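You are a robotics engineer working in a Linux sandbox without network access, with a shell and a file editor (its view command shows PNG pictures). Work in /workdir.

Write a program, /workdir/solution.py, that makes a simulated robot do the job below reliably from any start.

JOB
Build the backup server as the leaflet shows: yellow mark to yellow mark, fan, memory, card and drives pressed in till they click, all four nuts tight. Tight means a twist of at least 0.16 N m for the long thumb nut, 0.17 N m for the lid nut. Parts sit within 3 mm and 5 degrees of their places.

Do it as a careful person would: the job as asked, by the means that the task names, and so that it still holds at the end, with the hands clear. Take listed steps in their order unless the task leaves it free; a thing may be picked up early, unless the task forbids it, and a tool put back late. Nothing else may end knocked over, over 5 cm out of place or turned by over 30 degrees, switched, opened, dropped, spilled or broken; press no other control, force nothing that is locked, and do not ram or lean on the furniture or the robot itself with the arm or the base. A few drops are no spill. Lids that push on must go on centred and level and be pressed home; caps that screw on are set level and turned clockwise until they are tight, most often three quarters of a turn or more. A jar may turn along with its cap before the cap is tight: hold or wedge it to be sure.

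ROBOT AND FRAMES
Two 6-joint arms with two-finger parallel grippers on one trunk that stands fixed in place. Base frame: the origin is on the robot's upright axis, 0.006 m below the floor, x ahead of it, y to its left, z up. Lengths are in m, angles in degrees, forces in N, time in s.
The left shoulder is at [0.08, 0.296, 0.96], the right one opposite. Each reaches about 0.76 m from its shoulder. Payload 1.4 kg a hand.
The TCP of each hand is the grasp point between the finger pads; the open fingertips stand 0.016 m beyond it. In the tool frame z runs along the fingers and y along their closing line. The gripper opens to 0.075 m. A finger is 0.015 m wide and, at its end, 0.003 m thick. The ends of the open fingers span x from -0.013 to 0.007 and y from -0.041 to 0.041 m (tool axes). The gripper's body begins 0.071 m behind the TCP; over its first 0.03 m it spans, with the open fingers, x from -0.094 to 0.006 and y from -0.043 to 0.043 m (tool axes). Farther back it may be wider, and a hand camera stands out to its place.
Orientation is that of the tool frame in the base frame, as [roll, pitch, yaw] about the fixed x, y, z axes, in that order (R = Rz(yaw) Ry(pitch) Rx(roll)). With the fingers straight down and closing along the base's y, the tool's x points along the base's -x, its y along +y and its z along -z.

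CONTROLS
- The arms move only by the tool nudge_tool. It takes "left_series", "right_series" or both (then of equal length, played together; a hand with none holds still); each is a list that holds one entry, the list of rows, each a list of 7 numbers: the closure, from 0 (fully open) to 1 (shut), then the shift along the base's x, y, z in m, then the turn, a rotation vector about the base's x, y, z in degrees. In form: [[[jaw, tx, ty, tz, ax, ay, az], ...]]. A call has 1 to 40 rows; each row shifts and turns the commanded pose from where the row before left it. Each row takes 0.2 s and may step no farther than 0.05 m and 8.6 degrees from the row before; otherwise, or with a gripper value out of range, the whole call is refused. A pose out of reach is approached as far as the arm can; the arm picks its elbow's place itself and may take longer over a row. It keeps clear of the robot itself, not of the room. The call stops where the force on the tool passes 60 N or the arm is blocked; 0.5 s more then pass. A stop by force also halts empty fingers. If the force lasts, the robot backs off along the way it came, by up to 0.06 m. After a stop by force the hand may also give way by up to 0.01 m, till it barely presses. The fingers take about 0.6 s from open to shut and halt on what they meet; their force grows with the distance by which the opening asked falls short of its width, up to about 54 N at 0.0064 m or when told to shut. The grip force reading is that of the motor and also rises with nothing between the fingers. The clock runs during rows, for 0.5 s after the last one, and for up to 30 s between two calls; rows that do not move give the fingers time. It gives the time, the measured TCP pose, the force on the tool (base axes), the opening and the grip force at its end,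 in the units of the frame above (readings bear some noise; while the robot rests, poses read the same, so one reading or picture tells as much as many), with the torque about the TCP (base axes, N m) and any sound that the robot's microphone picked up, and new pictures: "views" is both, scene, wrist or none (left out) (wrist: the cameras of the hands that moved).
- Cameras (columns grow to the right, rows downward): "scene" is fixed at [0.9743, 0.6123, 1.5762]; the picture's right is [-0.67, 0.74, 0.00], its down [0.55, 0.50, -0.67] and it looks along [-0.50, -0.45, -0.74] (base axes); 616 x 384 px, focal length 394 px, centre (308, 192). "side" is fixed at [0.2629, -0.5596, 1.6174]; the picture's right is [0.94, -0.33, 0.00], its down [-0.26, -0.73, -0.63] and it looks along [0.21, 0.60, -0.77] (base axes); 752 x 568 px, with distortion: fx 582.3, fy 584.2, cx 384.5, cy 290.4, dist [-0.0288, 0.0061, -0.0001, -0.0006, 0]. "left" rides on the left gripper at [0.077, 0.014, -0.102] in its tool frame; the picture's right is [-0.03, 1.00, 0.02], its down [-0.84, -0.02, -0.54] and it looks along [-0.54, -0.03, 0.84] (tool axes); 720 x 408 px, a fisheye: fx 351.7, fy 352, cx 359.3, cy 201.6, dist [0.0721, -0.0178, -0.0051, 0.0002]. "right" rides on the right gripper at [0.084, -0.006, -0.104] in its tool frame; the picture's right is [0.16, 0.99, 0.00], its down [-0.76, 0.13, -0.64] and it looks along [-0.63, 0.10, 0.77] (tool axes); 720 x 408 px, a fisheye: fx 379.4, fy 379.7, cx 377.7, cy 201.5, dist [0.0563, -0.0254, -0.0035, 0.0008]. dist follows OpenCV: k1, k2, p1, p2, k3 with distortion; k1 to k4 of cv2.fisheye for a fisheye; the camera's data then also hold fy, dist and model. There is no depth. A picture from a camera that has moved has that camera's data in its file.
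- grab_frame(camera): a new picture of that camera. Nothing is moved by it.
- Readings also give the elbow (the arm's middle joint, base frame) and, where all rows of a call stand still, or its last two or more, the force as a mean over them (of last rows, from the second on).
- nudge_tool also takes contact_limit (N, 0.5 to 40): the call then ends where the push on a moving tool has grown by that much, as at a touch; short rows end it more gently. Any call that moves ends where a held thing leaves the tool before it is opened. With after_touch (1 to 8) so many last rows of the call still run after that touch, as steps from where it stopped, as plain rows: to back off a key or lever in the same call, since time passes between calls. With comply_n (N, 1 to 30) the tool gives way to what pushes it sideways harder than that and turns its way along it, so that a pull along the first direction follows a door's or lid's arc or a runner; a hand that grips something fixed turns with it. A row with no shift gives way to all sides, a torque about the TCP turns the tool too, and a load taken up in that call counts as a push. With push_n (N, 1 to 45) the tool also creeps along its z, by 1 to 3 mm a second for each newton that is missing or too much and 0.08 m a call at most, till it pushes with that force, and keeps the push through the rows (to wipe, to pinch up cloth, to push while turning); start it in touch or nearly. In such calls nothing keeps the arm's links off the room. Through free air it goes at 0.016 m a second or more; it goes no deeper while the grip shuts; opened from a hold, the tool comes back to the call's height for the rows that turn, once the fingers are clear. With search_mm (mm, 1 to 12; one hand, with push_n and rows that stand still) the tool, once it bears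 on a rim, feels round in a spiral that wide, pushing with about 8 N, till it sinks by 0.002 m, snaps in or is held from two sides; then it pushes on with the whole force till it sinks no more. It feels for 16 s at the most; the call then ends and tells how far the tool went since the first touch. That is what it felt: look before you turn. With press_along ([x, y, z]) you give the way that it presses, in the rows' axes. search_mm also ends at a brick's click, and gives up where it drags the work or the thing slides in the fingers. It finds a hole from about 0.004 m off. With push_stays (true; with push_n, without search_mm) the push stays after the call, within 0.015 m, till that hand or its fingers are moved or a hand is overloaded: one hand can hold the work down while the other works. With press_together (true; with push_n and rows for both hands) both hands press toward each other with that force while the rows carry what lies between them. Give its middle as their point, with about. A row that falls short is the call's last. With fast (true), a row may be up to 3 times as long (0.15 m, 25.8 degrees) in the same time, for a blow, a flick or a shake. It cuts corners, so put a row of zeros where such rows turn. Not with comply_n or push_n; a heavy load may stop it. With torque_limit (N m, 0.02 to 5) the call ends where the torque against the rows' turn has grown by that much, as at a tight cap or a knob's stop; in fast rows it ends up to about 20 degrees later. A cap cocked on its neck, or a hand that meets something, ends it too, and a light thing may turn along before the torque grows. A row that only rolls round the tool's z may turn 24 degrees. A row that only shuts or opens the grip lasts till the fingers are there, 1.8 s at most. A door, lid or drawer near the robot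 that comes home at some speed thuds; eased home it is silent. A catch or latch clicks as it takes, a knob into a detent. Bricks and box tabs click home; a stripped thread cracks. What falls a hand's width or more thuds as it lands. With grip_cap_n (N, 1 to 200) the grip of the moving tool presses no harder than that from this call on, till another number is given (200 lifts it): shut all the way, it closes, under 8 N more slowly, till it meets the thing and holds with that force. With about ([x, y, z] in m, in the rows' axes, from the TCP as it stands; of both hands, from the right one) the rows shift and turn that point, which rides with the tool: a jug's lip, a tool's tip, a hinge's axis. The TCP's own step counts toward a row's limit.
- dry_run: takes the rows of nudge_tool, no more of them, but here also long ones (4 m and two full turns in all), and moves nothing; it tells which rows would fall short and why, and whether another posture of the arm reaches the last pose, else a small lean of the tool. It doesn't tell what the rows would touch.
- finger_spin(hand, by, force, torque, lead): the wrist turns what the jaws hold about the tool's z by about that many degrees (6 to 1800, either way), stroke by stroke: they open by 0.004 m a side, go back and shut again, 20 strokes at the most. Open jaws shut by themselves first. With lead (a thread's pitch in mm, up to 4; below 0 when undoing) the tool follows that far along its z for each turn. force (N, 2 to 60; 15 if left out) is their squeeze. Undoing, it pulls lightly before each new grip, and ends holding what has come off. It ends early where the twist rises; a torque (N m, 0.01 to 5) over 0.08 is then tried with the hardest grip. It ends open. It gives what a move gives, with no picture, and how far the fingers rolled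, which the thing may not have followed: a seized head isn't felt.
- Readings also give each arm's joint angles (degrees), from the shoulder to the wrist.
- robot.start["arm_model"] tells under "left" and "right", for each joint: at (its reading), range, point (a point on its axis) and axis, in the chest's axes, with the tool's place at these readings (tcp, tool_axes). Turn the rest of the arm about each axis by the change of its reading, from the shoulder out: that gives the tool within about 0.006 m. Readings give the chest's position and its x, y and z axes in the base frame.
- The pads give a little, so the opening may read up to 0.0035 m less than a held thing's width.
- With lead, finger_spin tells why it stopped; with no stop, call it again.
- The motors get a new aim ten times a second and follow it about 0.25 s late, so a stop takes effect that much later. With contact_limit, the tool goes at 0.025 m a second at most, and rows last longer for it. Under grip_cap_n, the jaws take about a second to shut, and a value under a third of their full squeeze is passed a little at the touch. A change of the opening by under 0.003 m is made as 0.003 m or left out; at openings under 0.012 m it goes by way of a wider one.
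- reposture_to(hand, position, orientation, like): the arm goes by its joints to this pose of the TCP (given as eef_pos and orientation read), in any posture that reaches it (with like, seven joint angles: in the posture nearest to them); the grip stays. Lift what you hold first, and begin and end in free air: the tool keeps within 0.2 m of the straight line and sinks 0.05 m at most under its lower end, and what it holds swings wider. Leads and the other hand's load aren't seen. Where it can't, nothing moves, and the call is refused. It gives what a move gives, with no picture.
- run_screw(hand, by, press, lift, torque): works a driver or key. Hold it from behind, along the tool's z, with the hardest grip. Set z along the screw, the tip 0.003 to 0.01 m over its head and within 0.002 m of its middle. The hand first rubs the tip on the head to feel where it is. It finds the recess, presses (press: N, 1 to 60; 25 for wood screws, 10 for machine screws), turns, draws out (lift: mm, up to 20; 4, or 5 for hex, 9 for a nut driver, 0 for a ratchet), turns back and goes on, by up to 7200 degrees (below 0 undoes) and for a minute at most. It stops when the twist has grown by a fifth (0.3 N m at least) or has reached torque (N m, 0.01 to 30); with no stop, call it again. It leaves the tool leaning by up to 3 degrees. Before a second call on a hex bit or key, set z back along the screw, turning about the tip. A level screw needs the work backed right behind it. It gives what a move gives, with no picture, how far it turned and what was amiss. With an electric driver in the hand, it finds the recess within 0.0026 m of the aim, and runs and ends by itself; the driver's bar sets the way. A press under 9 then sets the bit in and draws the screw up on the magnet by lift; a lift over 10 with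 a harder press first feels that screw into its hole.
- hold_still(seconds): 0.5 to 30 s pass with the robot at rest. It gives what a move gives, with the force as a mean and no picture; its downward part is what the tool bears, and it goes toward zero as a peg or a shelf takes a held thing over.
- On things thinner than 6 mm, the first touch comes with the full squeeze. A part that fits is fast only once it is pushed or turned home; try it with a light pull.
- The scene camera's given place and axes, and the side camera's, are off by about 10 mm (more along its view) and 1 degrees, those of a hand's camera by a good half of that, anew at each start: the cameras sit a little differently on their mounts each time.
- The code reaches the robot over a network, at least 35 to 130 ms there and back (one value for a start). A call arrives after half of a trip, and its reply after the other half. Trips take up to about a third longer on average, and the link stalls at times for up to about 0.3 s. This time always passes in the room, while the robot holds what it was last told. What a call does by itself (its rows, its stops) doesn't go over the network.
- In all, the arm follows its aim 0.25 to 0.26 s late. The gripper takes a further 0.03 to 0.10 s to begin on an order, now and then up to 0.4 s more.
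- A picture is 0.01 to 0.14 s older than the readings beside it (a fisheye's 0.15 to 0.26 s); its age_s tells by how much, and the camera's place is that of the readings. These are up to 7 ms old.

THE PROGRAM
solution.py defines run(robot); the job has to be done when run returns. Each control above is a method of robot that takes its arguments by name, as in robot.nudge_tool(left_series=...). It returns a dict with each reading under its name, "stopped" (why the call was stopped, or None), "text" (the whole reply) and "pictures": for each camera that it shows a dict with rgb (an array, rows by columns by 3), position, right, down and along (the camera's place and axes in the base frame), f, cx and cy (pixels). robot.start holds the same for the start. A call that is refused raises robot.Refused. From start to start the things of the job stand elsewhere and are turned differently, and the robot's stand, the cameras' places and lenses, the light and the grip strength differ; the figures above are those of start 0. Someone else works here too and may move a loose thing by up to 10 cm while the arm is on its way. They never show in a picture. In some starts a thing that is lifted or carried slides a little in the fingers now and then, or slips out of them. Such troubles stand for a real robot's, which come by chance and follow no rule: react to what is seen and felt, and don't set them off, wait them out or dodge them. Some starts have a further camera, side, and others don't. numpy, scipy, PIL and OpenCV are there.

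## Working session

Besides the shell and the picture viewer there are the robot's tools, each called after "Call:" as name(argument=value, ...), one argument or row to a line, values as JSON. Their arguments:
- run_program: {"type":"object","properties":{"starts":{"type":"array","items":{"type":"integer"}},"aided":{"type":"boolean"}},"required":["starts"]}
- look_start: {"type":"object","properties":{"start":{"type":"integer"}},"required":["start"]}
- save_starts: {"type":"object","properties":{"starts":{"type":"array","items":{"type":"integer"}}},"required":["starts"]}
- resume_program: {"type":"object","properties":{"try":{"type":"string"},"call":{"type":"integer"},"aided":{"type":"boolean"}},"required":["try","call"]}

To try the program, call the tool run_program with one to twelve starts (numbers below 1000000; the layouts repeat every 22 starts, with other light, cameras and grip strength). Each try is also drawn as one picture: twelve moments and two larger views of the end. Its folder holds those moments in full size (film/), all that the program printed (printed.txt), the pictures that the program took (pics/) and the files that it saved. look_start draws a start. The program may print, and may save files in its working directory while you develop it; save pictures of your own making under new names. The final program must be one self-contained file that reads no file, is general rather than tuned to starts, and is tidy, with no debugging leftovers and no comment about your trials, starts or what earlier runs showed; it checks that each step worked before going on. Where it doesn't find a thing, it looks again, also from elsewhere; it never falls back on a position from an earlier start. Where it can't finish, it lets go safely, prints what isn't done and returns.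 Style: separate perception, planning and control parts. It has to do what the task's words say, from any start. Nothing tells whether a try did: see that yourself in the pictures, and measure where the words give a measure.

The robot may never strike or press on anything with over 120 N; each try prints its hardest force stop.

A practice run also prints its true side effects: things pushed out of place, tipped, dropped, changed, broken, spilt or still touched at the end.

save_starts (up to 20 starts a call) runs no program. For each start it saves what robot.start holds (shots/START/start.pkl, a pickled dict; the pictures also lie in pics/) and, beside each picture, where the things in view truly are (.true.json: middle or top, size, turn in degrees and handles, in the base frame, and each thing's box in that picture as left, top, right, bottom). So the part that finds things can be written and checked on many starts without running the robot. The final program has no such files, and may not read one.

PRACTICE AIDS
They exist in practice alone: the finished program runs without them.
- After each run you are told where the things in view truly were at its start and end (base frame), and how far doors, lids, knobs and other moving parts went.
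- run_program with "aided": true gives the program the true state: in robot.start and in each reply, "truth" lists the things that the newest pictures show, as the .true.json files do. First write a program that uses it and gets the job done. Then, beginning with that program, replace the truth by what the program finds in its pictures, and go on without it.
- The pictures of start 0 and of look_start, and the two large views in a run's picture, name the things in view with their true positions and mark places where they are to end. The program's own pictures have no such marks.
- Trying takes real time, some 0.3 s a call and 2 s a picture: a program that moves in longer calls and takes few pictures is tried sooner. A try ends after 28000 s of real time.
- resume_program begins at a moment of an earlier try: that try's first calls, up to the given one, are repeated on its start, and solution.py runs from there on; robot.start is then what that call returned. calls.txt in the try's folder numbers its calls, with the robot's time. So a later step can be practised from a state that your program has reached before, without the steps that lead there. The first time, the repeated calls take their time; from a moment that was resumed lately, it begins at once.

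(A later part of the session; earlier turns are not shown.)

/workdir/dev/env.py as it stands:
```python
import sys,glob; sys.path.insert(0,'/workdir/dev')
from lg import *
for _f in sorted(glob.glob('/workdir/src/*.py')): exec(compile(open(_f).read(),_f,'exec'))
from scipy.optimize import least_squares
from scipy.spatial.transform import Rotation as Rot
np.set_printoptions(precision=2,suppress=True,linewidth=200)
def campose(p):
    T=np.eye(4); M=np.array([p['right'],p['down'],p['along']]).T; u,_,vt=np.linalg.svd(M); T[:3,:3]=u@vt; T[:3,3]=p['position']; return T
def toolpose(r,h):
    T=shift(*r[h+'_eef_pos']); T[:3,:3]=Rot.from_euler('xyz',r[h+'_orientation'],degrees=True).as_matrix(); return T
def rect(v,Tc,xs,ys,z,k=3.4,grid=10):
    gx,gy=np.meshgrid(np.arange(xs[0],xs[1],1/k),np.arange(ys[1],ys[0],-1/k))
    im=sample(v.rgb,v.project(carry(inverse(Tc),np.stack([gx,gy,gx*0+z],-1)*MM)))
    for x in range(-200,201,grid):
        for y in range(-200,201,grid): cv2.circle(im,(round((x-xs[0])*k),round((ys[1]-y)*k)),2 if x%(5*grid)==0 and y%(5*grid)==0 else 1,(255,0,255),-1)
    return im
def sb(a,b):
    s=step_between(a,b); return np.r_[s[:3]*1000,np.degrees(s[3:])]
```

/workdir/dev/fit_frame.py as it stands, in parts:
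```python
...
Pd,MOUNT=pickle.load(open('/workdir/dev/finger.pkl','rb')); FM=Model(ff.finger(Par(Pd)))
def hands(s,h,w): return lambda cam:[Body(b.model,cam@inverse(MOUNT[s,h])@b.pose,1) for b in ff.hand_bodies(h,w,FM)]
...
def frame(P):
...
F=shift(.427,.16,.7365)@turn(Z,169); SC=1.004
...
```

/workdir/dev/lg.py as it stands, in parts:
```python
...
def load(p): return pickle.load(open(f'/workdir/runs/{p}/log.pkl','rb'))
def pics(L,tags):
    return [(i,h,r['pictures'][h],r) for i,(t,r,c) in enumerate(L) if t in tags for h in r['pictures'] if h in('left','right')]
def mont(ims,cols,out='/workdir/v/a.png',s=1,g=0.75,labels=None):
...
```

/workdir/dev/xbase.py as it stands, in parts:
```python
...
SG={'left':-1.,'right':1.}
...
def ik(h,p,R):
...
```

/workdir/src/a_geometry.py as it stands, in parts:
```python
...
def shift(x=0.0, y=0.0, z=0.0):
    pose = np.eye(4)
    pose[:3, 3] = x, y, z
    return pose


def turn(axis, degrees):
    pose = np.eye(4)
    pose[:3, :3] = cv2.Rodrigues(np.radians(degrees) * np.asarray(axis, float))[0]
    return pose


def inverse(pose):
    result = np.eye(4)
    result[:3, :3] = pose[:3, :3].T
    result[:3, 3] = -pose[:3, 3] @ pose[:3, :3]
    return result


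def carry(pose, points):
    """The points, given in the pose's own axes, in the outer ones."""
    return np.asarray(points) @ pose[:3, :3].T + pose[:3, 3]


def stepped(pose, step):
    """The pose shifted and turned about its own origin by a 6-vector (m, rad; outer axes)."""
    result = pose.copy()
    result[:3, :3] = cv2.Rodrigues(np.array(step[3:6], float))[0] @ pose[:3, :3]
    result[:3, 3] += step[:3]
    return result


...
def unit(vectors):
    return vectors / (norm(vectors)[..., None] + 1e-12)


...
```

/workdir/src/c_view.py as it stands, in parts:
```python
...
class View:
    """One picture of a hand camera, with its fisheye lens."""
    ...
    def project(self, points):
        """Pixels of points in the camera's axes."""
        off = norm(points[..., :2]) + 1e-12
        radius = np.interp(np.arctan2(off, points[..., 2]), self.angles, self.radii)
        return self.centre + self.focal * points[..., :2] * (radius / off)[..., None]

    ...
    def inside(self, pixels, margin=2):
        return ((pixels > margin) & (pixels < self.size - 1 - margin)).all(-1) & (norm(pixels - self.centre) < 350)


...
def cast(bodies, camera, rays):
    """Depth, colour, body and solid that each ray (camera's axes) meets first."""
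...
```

View /workdir/v/a.png

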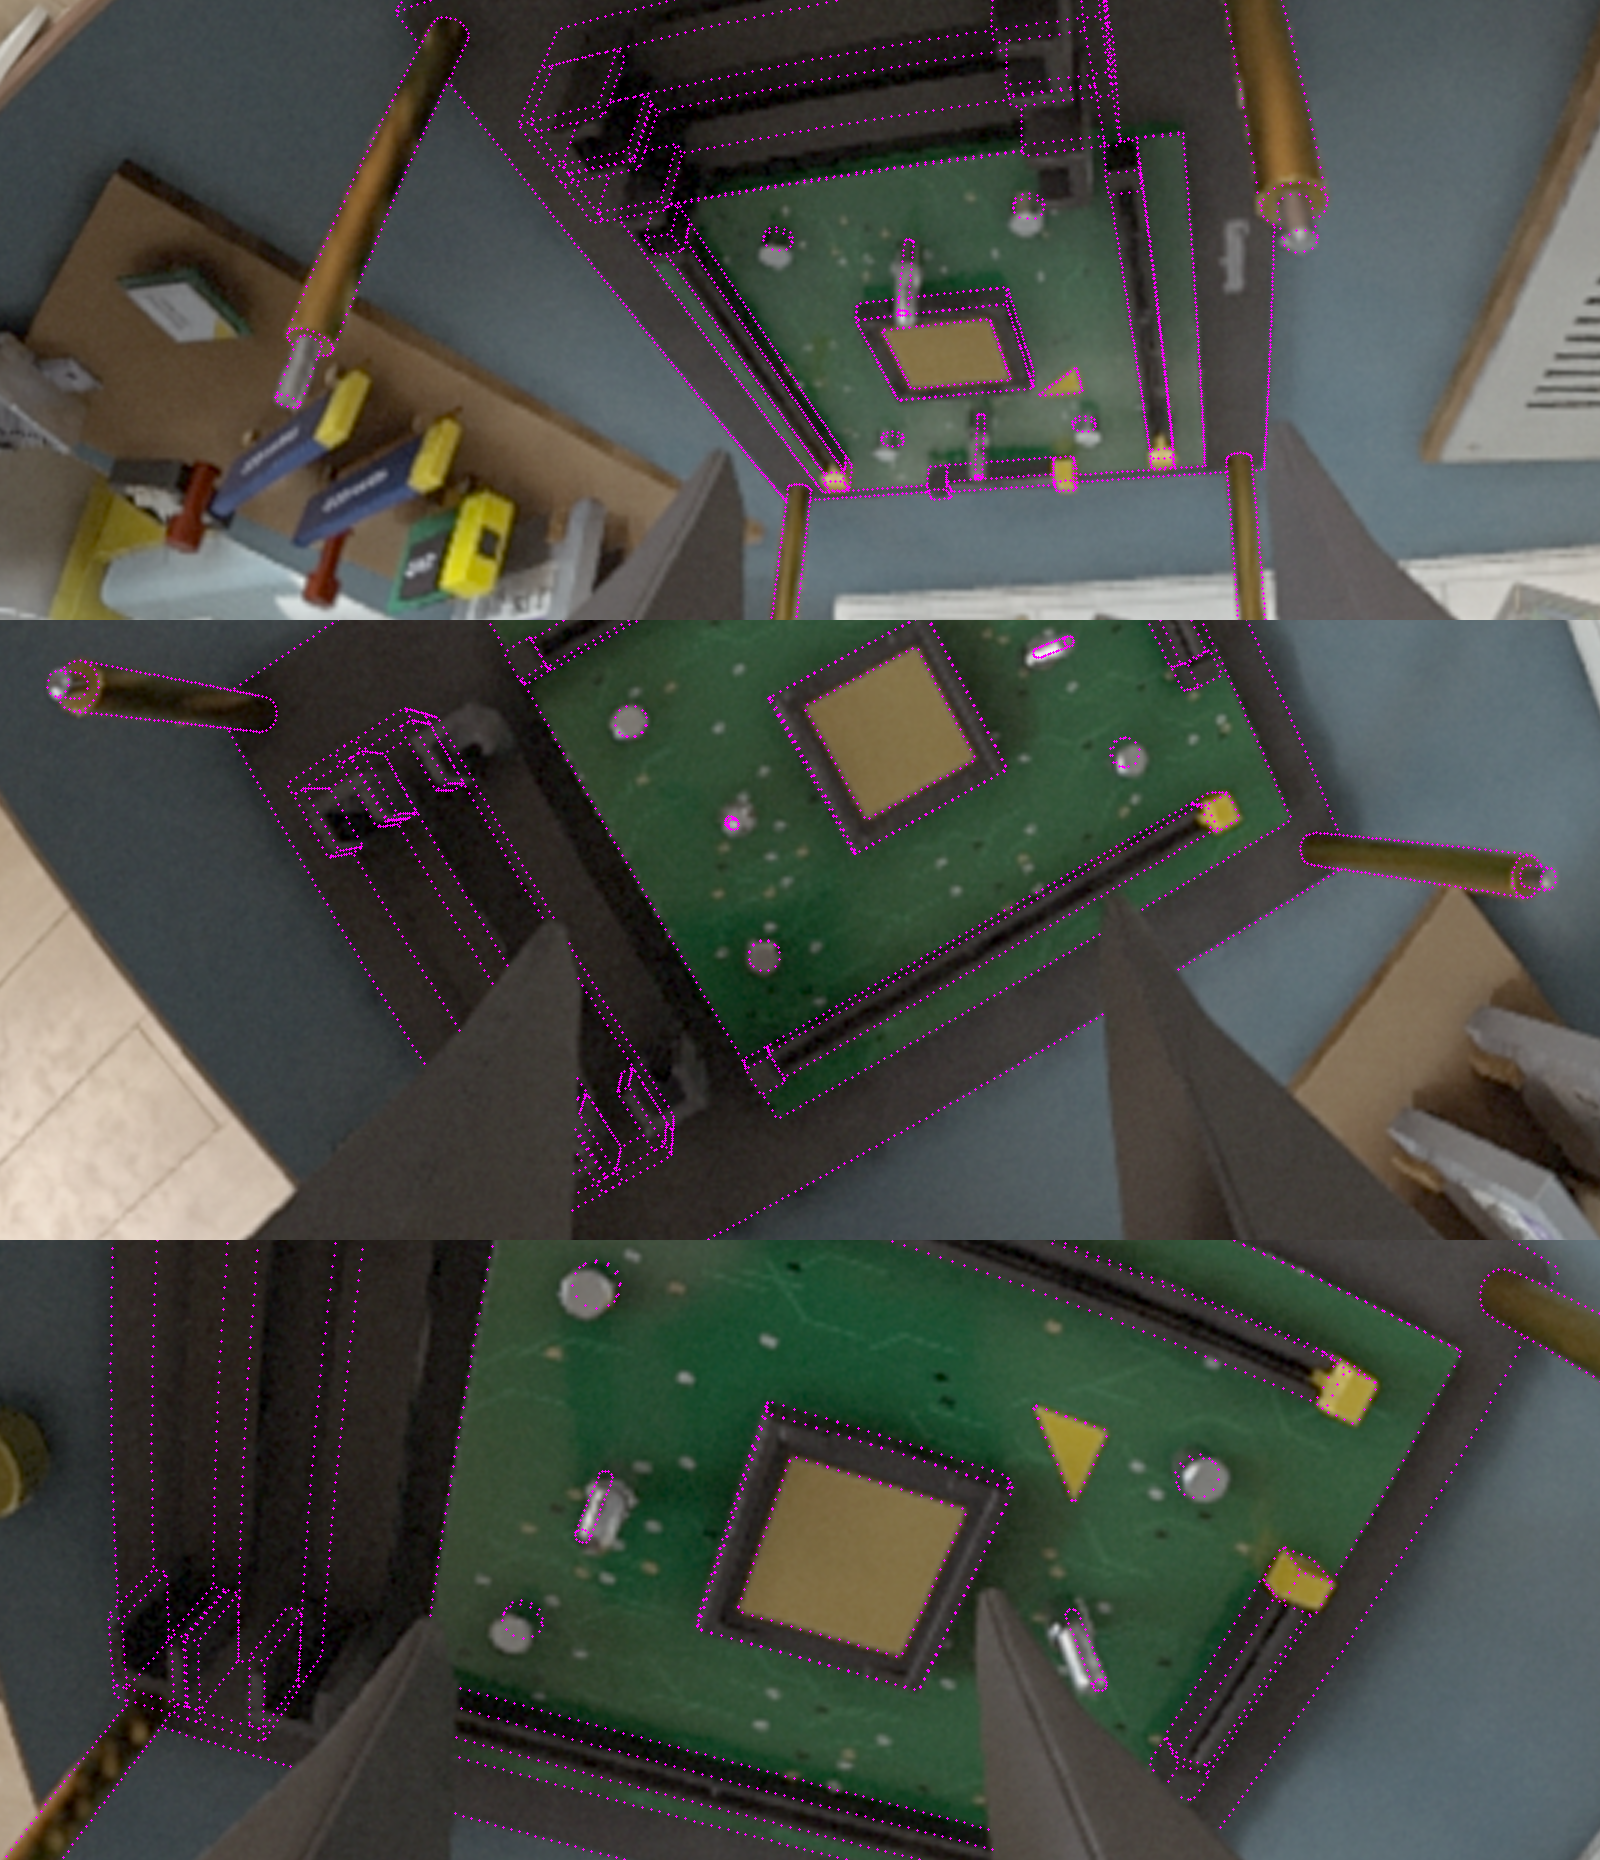

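```bash
cd /workdir/dev; cat > sect.py <<'E'
from ba import *
def section(views,plane,xs,ys,k=10,grid=2,gain=1.0):
    gx,gy=np.meshgrid(np.arange(xs[0],xs[1],1/k),np.arange(ys[1],ys[0],-1/k)); W=carry(plane,np.stack([gx,gy,gx*0],-1)*MM); acc=[]
    for v,cam,occ in views:
        Pc=carry(inverse(cam),W); px=v.project(Pc); c=Pc[::len(gx)//3,::gx.shape[1]//3].reshape(-1,3)
        if not v.inside(px).all() or (occ and np.isfinite(cast(occ,cam,unit(c))[0]).any()): continue
        im=cv2.remap(v.rgb,px.astype(np.float32),None,cv2.INTER_CUBIC).astype(float); acc.append(im/im.mean())
    im=np.mean(acc,0) if acc else np.ones(gx.shape+(3,)); lo,hi=np.percentile(im,[.5,99.7]); im=(255*np.clip((im-lo*.8)/(hi-lo*.8+1e-6),0,1)**.7).astype(np.uint8)
    for x in range(-200,201,grid):
        for y in range(-200,201,grid):
            if xs[0]<=x<=xs[1] and ys[0]<=y<=ys[1]:
                big=x%(5*grid)==0 and y%(5*grid)==0; p=(round((x-xs[0])*k),round((ys[1]-y)*k)); cv2.circle(im,p,2 if big else 0,(255,0,255),-1)
                if big and (x-xs[0]<5*grid): cv2.putText(im,str(y),(0,p[1]+4),0,.35,(0,255,255),1)
                if big and (y-ys[0]<5*grid): cv2.putText(im,str(x),(p[0]-8,im.shape[0]-3),0,.35,(0,255,255),1)
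    return im
E
cat > /tmp/t.py <<'E'
import sys; sys.path.insert(0,'/workdir/dev')
from sect import *
from fit_frame import F,SC,hands
_,C=pickle.load(open('/workdir/dev/frame.pkl','rb')); V=[]
for s in(34,56):
    L=load(f'004_start{s}')
    V+=[(View(p),C[s,i,h][0],hands(s,h,.075)(C[s,i,h][0])) for i,h,p,r in pics(L,['frame','framec'])]
FS=F@np.diag([SC,SC,SC,1]); ims=[];lb=[]
for z in(36,40,44): ims.append(section(V,FS@shift(z=z*MM),(58,118),(-66,-36))); lb.append(f'z{z}')
for z in(14,17,19): ims.append(section(V,FS@shift(z=z*MM),(-14,46),(-40,6))); lb.append(f'z{z}')
side=[v for v in V if abs(carry(inverse(F),v[1][:3,3])[1])>.07]
ims.append(section(side,FS@turn(X,90),(-8,52),(0,40))); lb.append('y0')
for z,xs,ys in((17,(-98,-38),(-70,-50)),(17,(-118,-88),(-32,10))): ims.append(section(V,FS@shift(z=z*MM),xs,ys)); lb.append(f'z{z}')
mont(ims,3,g=1,labels=lb)
E
rm ../v/a.png; python3 /tmp/t.py
cat > kin.py <<'E'
from ba import *
import xbase as xb
_,C=pickle.load(open('/workdir/dev/frame.pkl','rb')); _,MOUNT=pickle.load(open('finger.pkl','rb'))
def chain(h,q):
    s=xb.SG[h]; T=shift(.06,-.3*s,.9598); out=[]
    for pre,ax,a in((np.eye(4),Z*s,q[0]),(shift(.02),Y,q[1]),(shift(z=xb.L1),Y,q[2]-xb.BEND),(shift(z=xb.L2),Y,q[3]+xb.BEND-180),(shift(z=-xb.L3),-s*X,q[4]-90),(np.eye(4),-s*Z,q[5])):
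        T=T@pre; out.append((T[:3,3],T[:3,:3]@ax)); T=T@turn(ax,a)
    return T@turn(Y,180)@shift(*xb.TOOL),out
def grav(h,q):
    T,J=chain(h,q); o=[j[0] for j in J]
    ms=[(1,1.0,(o[1]+o[2])/2),(2,1.0,(o[2]+o[3])/2),(3,.4,(o[3]+o[4])/2),(4,.35,carry(T,[-.044,0,-.14])),(5,.6,carry(T,[-.035,0,-.085]))]
    return np.array([sum(m*9.81*np.cross(c-p,-Z)@a for k,m,c in ms if k>=j) for j,(p,a) in enumerate(J)])
if __name__=='__main__':
  for s in(12,34,56):
    L=load(f'004_start{s}'); D=[]
    for i,h,p,r in pics(L,['frame','framec']):
        T=toolpose(r,h); q=xb.ik(h,T[:3,3],T[:3,:3]); Tp=toolpose(L[i-1][1],h); qp=xb.ik(h,Tp[:3,3],Tp[:3,:3]); D.append((q,grav(h,q),C[s,i,h][0],np.sign(q-qp)))
    for name,fl,bl,mv in(('off',0,0,0),('flex',1,0,0),('flex+gravsign',1,1,0),('flex+dir',1,0,1)):
        def res(x,full=True):
            W=stepped(shift(.427,.16,.75),np.r_[x[30:33]*MM,0,0,np.radians(x[33])])@shift(-.427,-.16,-.75); M=stepped(MOUNT[s,h],np.r_[x[24:27]*MM,np.radians(x[27:30])]); o=[]
            for q,g,c,d in D:
                c=c.copy(); c[:3,3]=(c[:3,3]-[.427,.16,.74])*(1+x[34]/100)+[.427,.16,.74]
                o.append(sb(chain(h,q+x[:6]+fl*x[6:12]*g+bl*x[12:18]*np.tanh(g/.02)+mv*x[18:24]*d)[0]@M@shift(z=.2),W@c@shift(z=.2)))
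            o=np.array(o)
            return np.r_[(o*[1,1,1,4,4,4]).ravel(),x[:24]/10,x[24:27]/3,x[27:30],x[30:35]*2] if full else o
        r=least_squares(res,np.zeros(35)); o=res(r.x,False); print(s,name,'rms',o.std(0))
        if fl: print('   off',r.x[:6],'flex',r.x[6:12],'bl',r.x[12:18]+r.x[18:24],'mount',r.x[24:30],'W',r.x[30:])
E
python3 kin.py
```

```text
12 off rms [1.0878 1.0451 0.816  0.0875 0.1622 0.1633]
12 flex rms [0.7146 1.0008 0.8106 0.0854 0.157  0.1516]
   off [-0.7062  0.8159 -0.8921  1.6174 -0.017   3.4526] flex [ 0.     -0.0308  0.019   0.6083 -0.3855  5.8527] bl [ 0.  0. -0.  0.  0.  0.] mount [ 2.5942  0.2729  1.5577  0.1052 -0.5925 -0.0916] W [-0.8822  0.263   0.0354  0.469   0.4577]
12 flex+gravsign rms [0.6704 1.0086 0.8046 0.0896 0.1565 0.1489]
   off [-0.708   0.4092 -0.3747  1.6055 -0.0218  3.4488] flex [ 0.     -0.0305 -0.0122  0.4519 -0.6486 -0.956 ] bl [-0.      0.4092 -0.3747  0.0509  0.0551  0.2157] mount [ 2.6824  0.2794  1.3894  0.1035 -0.5704 -0.0908] W [-0.8968  0.2686  0.0303  0.4698  0.4913]
12 flex+dir rms [0.6207 0.5    0.7382 0.0818 0.1478 0.0542]
   off [-0.7176  0.8693 -1.585   1.5555 -0.0256  3.497 ] flex [ 0.     -0.0326  0.191   0.2743 -0.3712 -0.1442] bl [-0.1739  0.0071  0.0373 -0.0317 -0.062  -0.0328] mount [ 2.0114  0.0964  1.3701  0.1085 -0.6105 -0.0518] W [-0.6996  0.1929  0.061   0.4718  0.3369]
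34 off rms [1.0319 1.0428 0.7598 0.0885 0.1291 0.1654]
34 flex rms [0.6707 0.9968 0.7586 0.0821 0.1575 0.1641]
   off [-0.694   0.8253 -0.876   1.3637  0.0098  3.3519] flex [ 0.     -0.0336  0.0648  0.5074 -0.4048  2.6062] bl [ 0.  0.  0.  0.  0. -0.] mount [ 2.7019  0.5125  1.2899  0.2822 -0.51   -0.0943] W [-1.0305  0.3193  0.0536  0.4713  0.3184]
34 flex+gravsign rms [0.661  0.9852 0.7571 0.0858 0.155  0.1617]
   off [-0.6952  0.4118 -0.378   1.346   0.0035  3.3437] flex [ 0.     -0.0332  0.039   0.4139 -0.7665 -2.1607] bl [ 0.      0.4118 -0.378   0.0329  0.0797  0.1432] mount [ 2.7821  0.5152  1.1194  0.2826 -0.4807 -0.0962] W [-1.0431  0.3244  0.0496  0.4688  0.3498]
34 flex+dir rms [0.5819 0.6685 0.6978 0.0764 0.1459 0.0848]
   off [-0.6693  0.8673 -1.8985  1.3375  0.0089  3.3991] flex [-0.     -0.0327  0.3069  0.0817 -0.4778 -3.086 ] bl [-0.1561  0.005   0.063  -0.0115 -0.0813 -0.0234] mount [ 2.0485  0.3892  1.2333  0.2907 -0.5103 -0.0831] W [-0.7841  0.2238  0.0837  0.4813  0.1686]
56 off rms [0.9487 0.9888 0.85   0.1327 0.1704 0.1615]
56 flex rms [0.6444 0.9766 0.8344 0.1012 0.1626 0.1528]
   off [-0.6935  0.8163 -0.7784  1.5519  0.0129  3.5753] flex [-0.     -0.0363  0.0193  0.5104 -0.5142  5.9636] bl [ 0.  0.  0.  0. -0. -0.] mount [ 2.9319  0.1247  1.9642  0.0335 -0.7855 -0.0591] W [-0.9284  0.2701 -0.0115  0.5368  0.5178]
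56 flex+gravsign rms [0.5865 0.9749 0.82   0.0998 0.1665 0.1526]
   off [-0.6942  0.3998 -0.3103  1.5401  0.0068  3.5695] flex [ 0.     -0.0338 -0.0157  0.2872 -0.9473  0.435 ] bl [ 0.      0.3998 -0.3103  0.0696  0.0921  0.1731] mount [ 3.0688  0.1305  1.7153  0.0301 -0.7489 -0.0618] W [-0.9405  0.2746 -0.0076  0.537   0.5719]
56 flex+dir rms [0.6197 0.6569 0.8206 0.0847 0.1629 0.1072]
   off [-0.7049  0.8515 -1.2156  1.5169 -0.0021  3.6189] flex [-0.     -0.0369  0.1263  0.2604 -0.5257  1.2416] bl [-0.1386  0.0173  0.0413 -0.0169 -0.0675 -0.0097] mount [ 2.5092 -0.0149  1.8438  0.0377 -0.7973 -0.0247] W [-0.7847  0.2132  0.0131  0.5505  0.4489]
```

View /workdir/v/a.png

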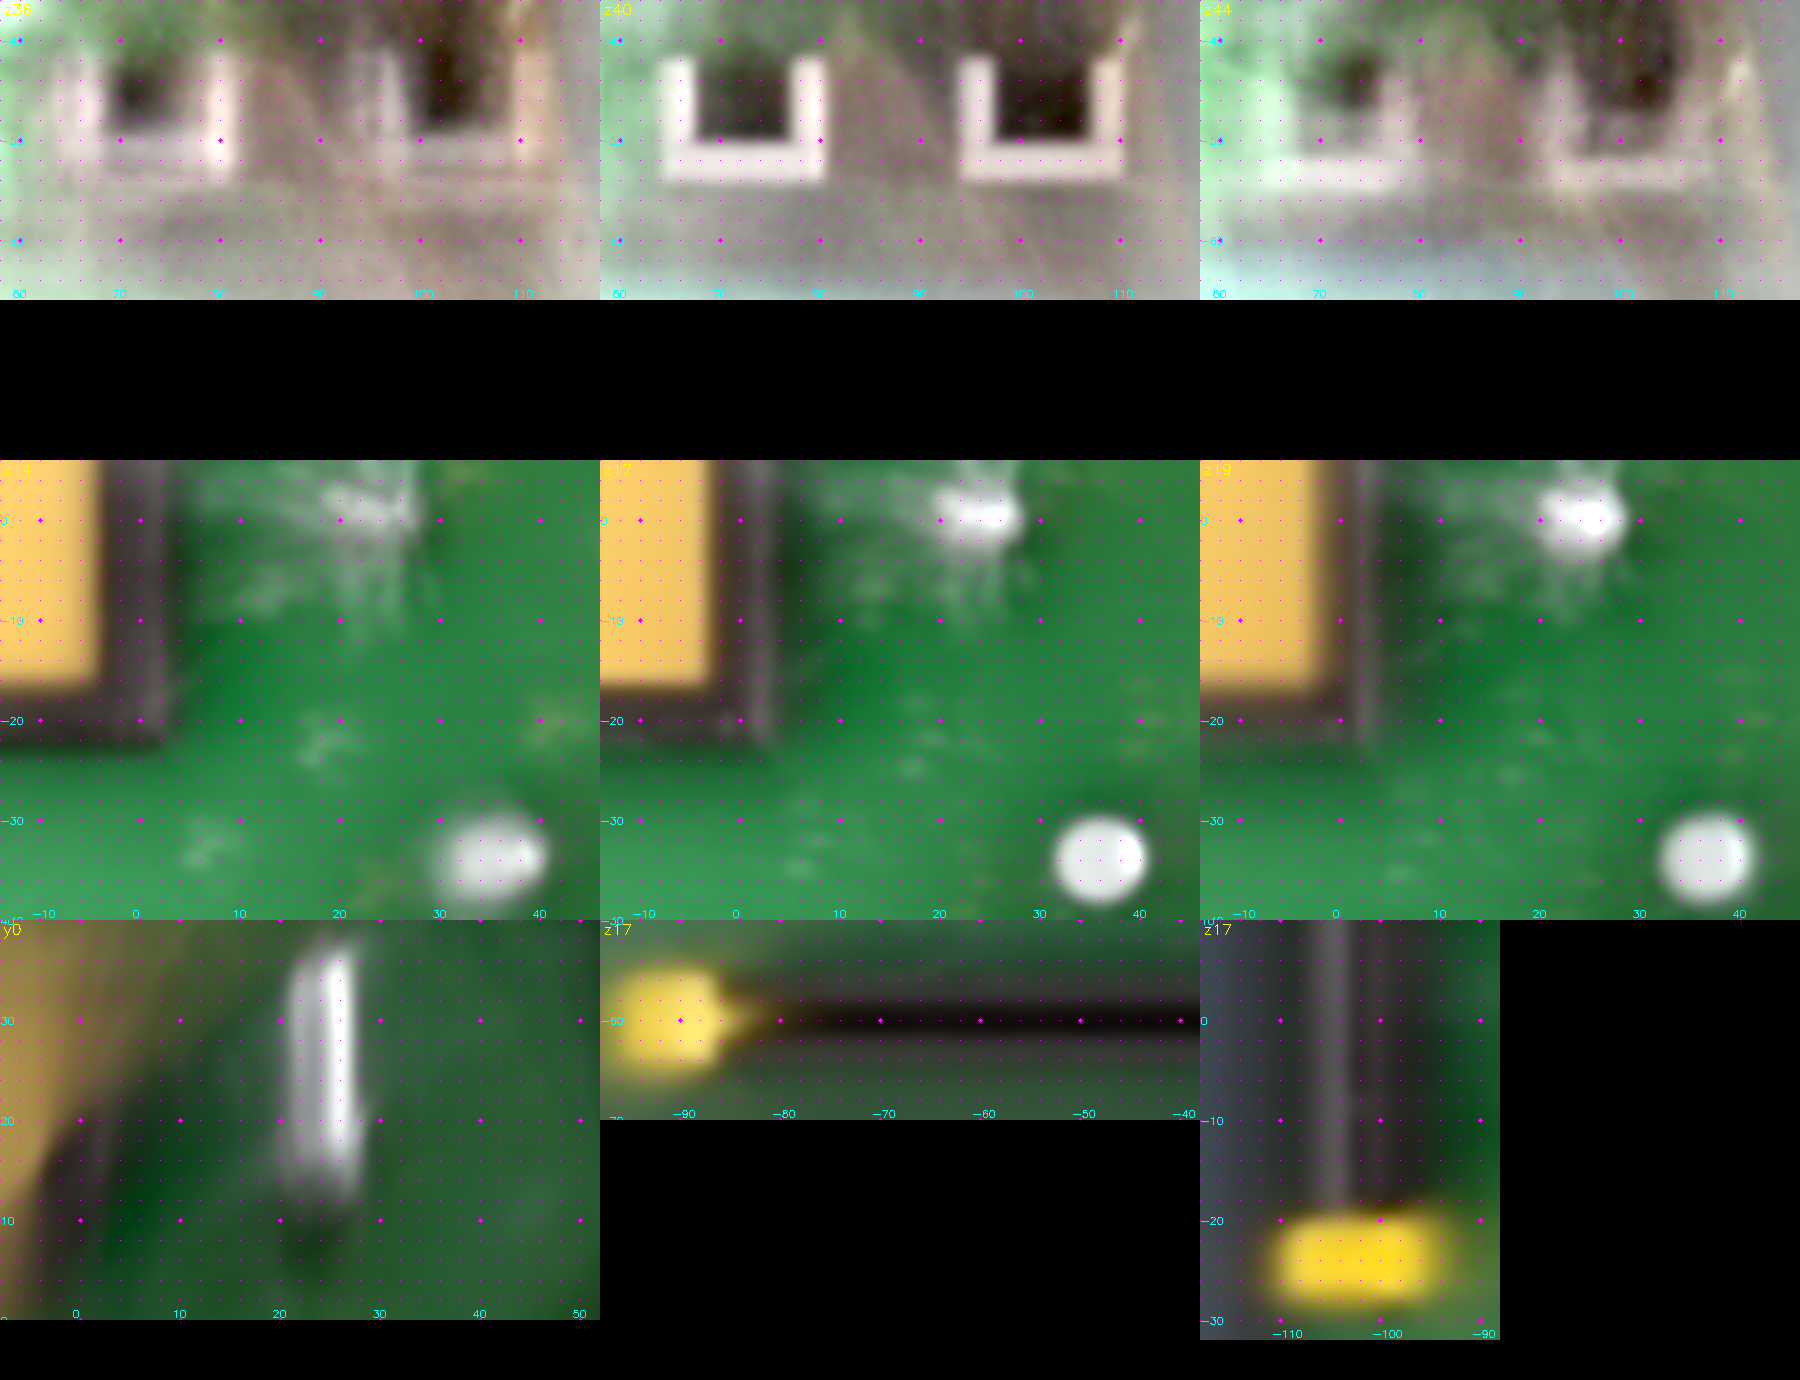

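```bash
cd /workdir; ls; ls src dev runs; wc -l src/* dev/*.py
```

```text
dev
pics
runs
shots
solution.py
src
start0
tools
v
dev:
ba.py
boot.py
env.py
finger.pkl
fit_finger.py
fit_finger2.py
fit_frame.py
frame.pkl
kin.py
lg.py
sect.py
tr.py
xbase.py

runs:
003_start0
004_start12
004_start34
004_start56
005_start0
005_start1
005_start12

src:
a_geometry.py
b_models.py
c_view.py
  156 src/a_geometry.py
    2 src/b_models.py
   53 src/c_view.py
   95 dev/ba.py
   31 dev/boot.py
   18 dev/env.py
   31 dev/fit_finger.py
   24 dev/fit_finger2.py
   41 dev/fit_frame.py
   27 dev/kin.py
   13 dev/lg.py
   15 dev/sect.py
    7 dev/tr.py
   71 dev/xbase.py
  584 total
```

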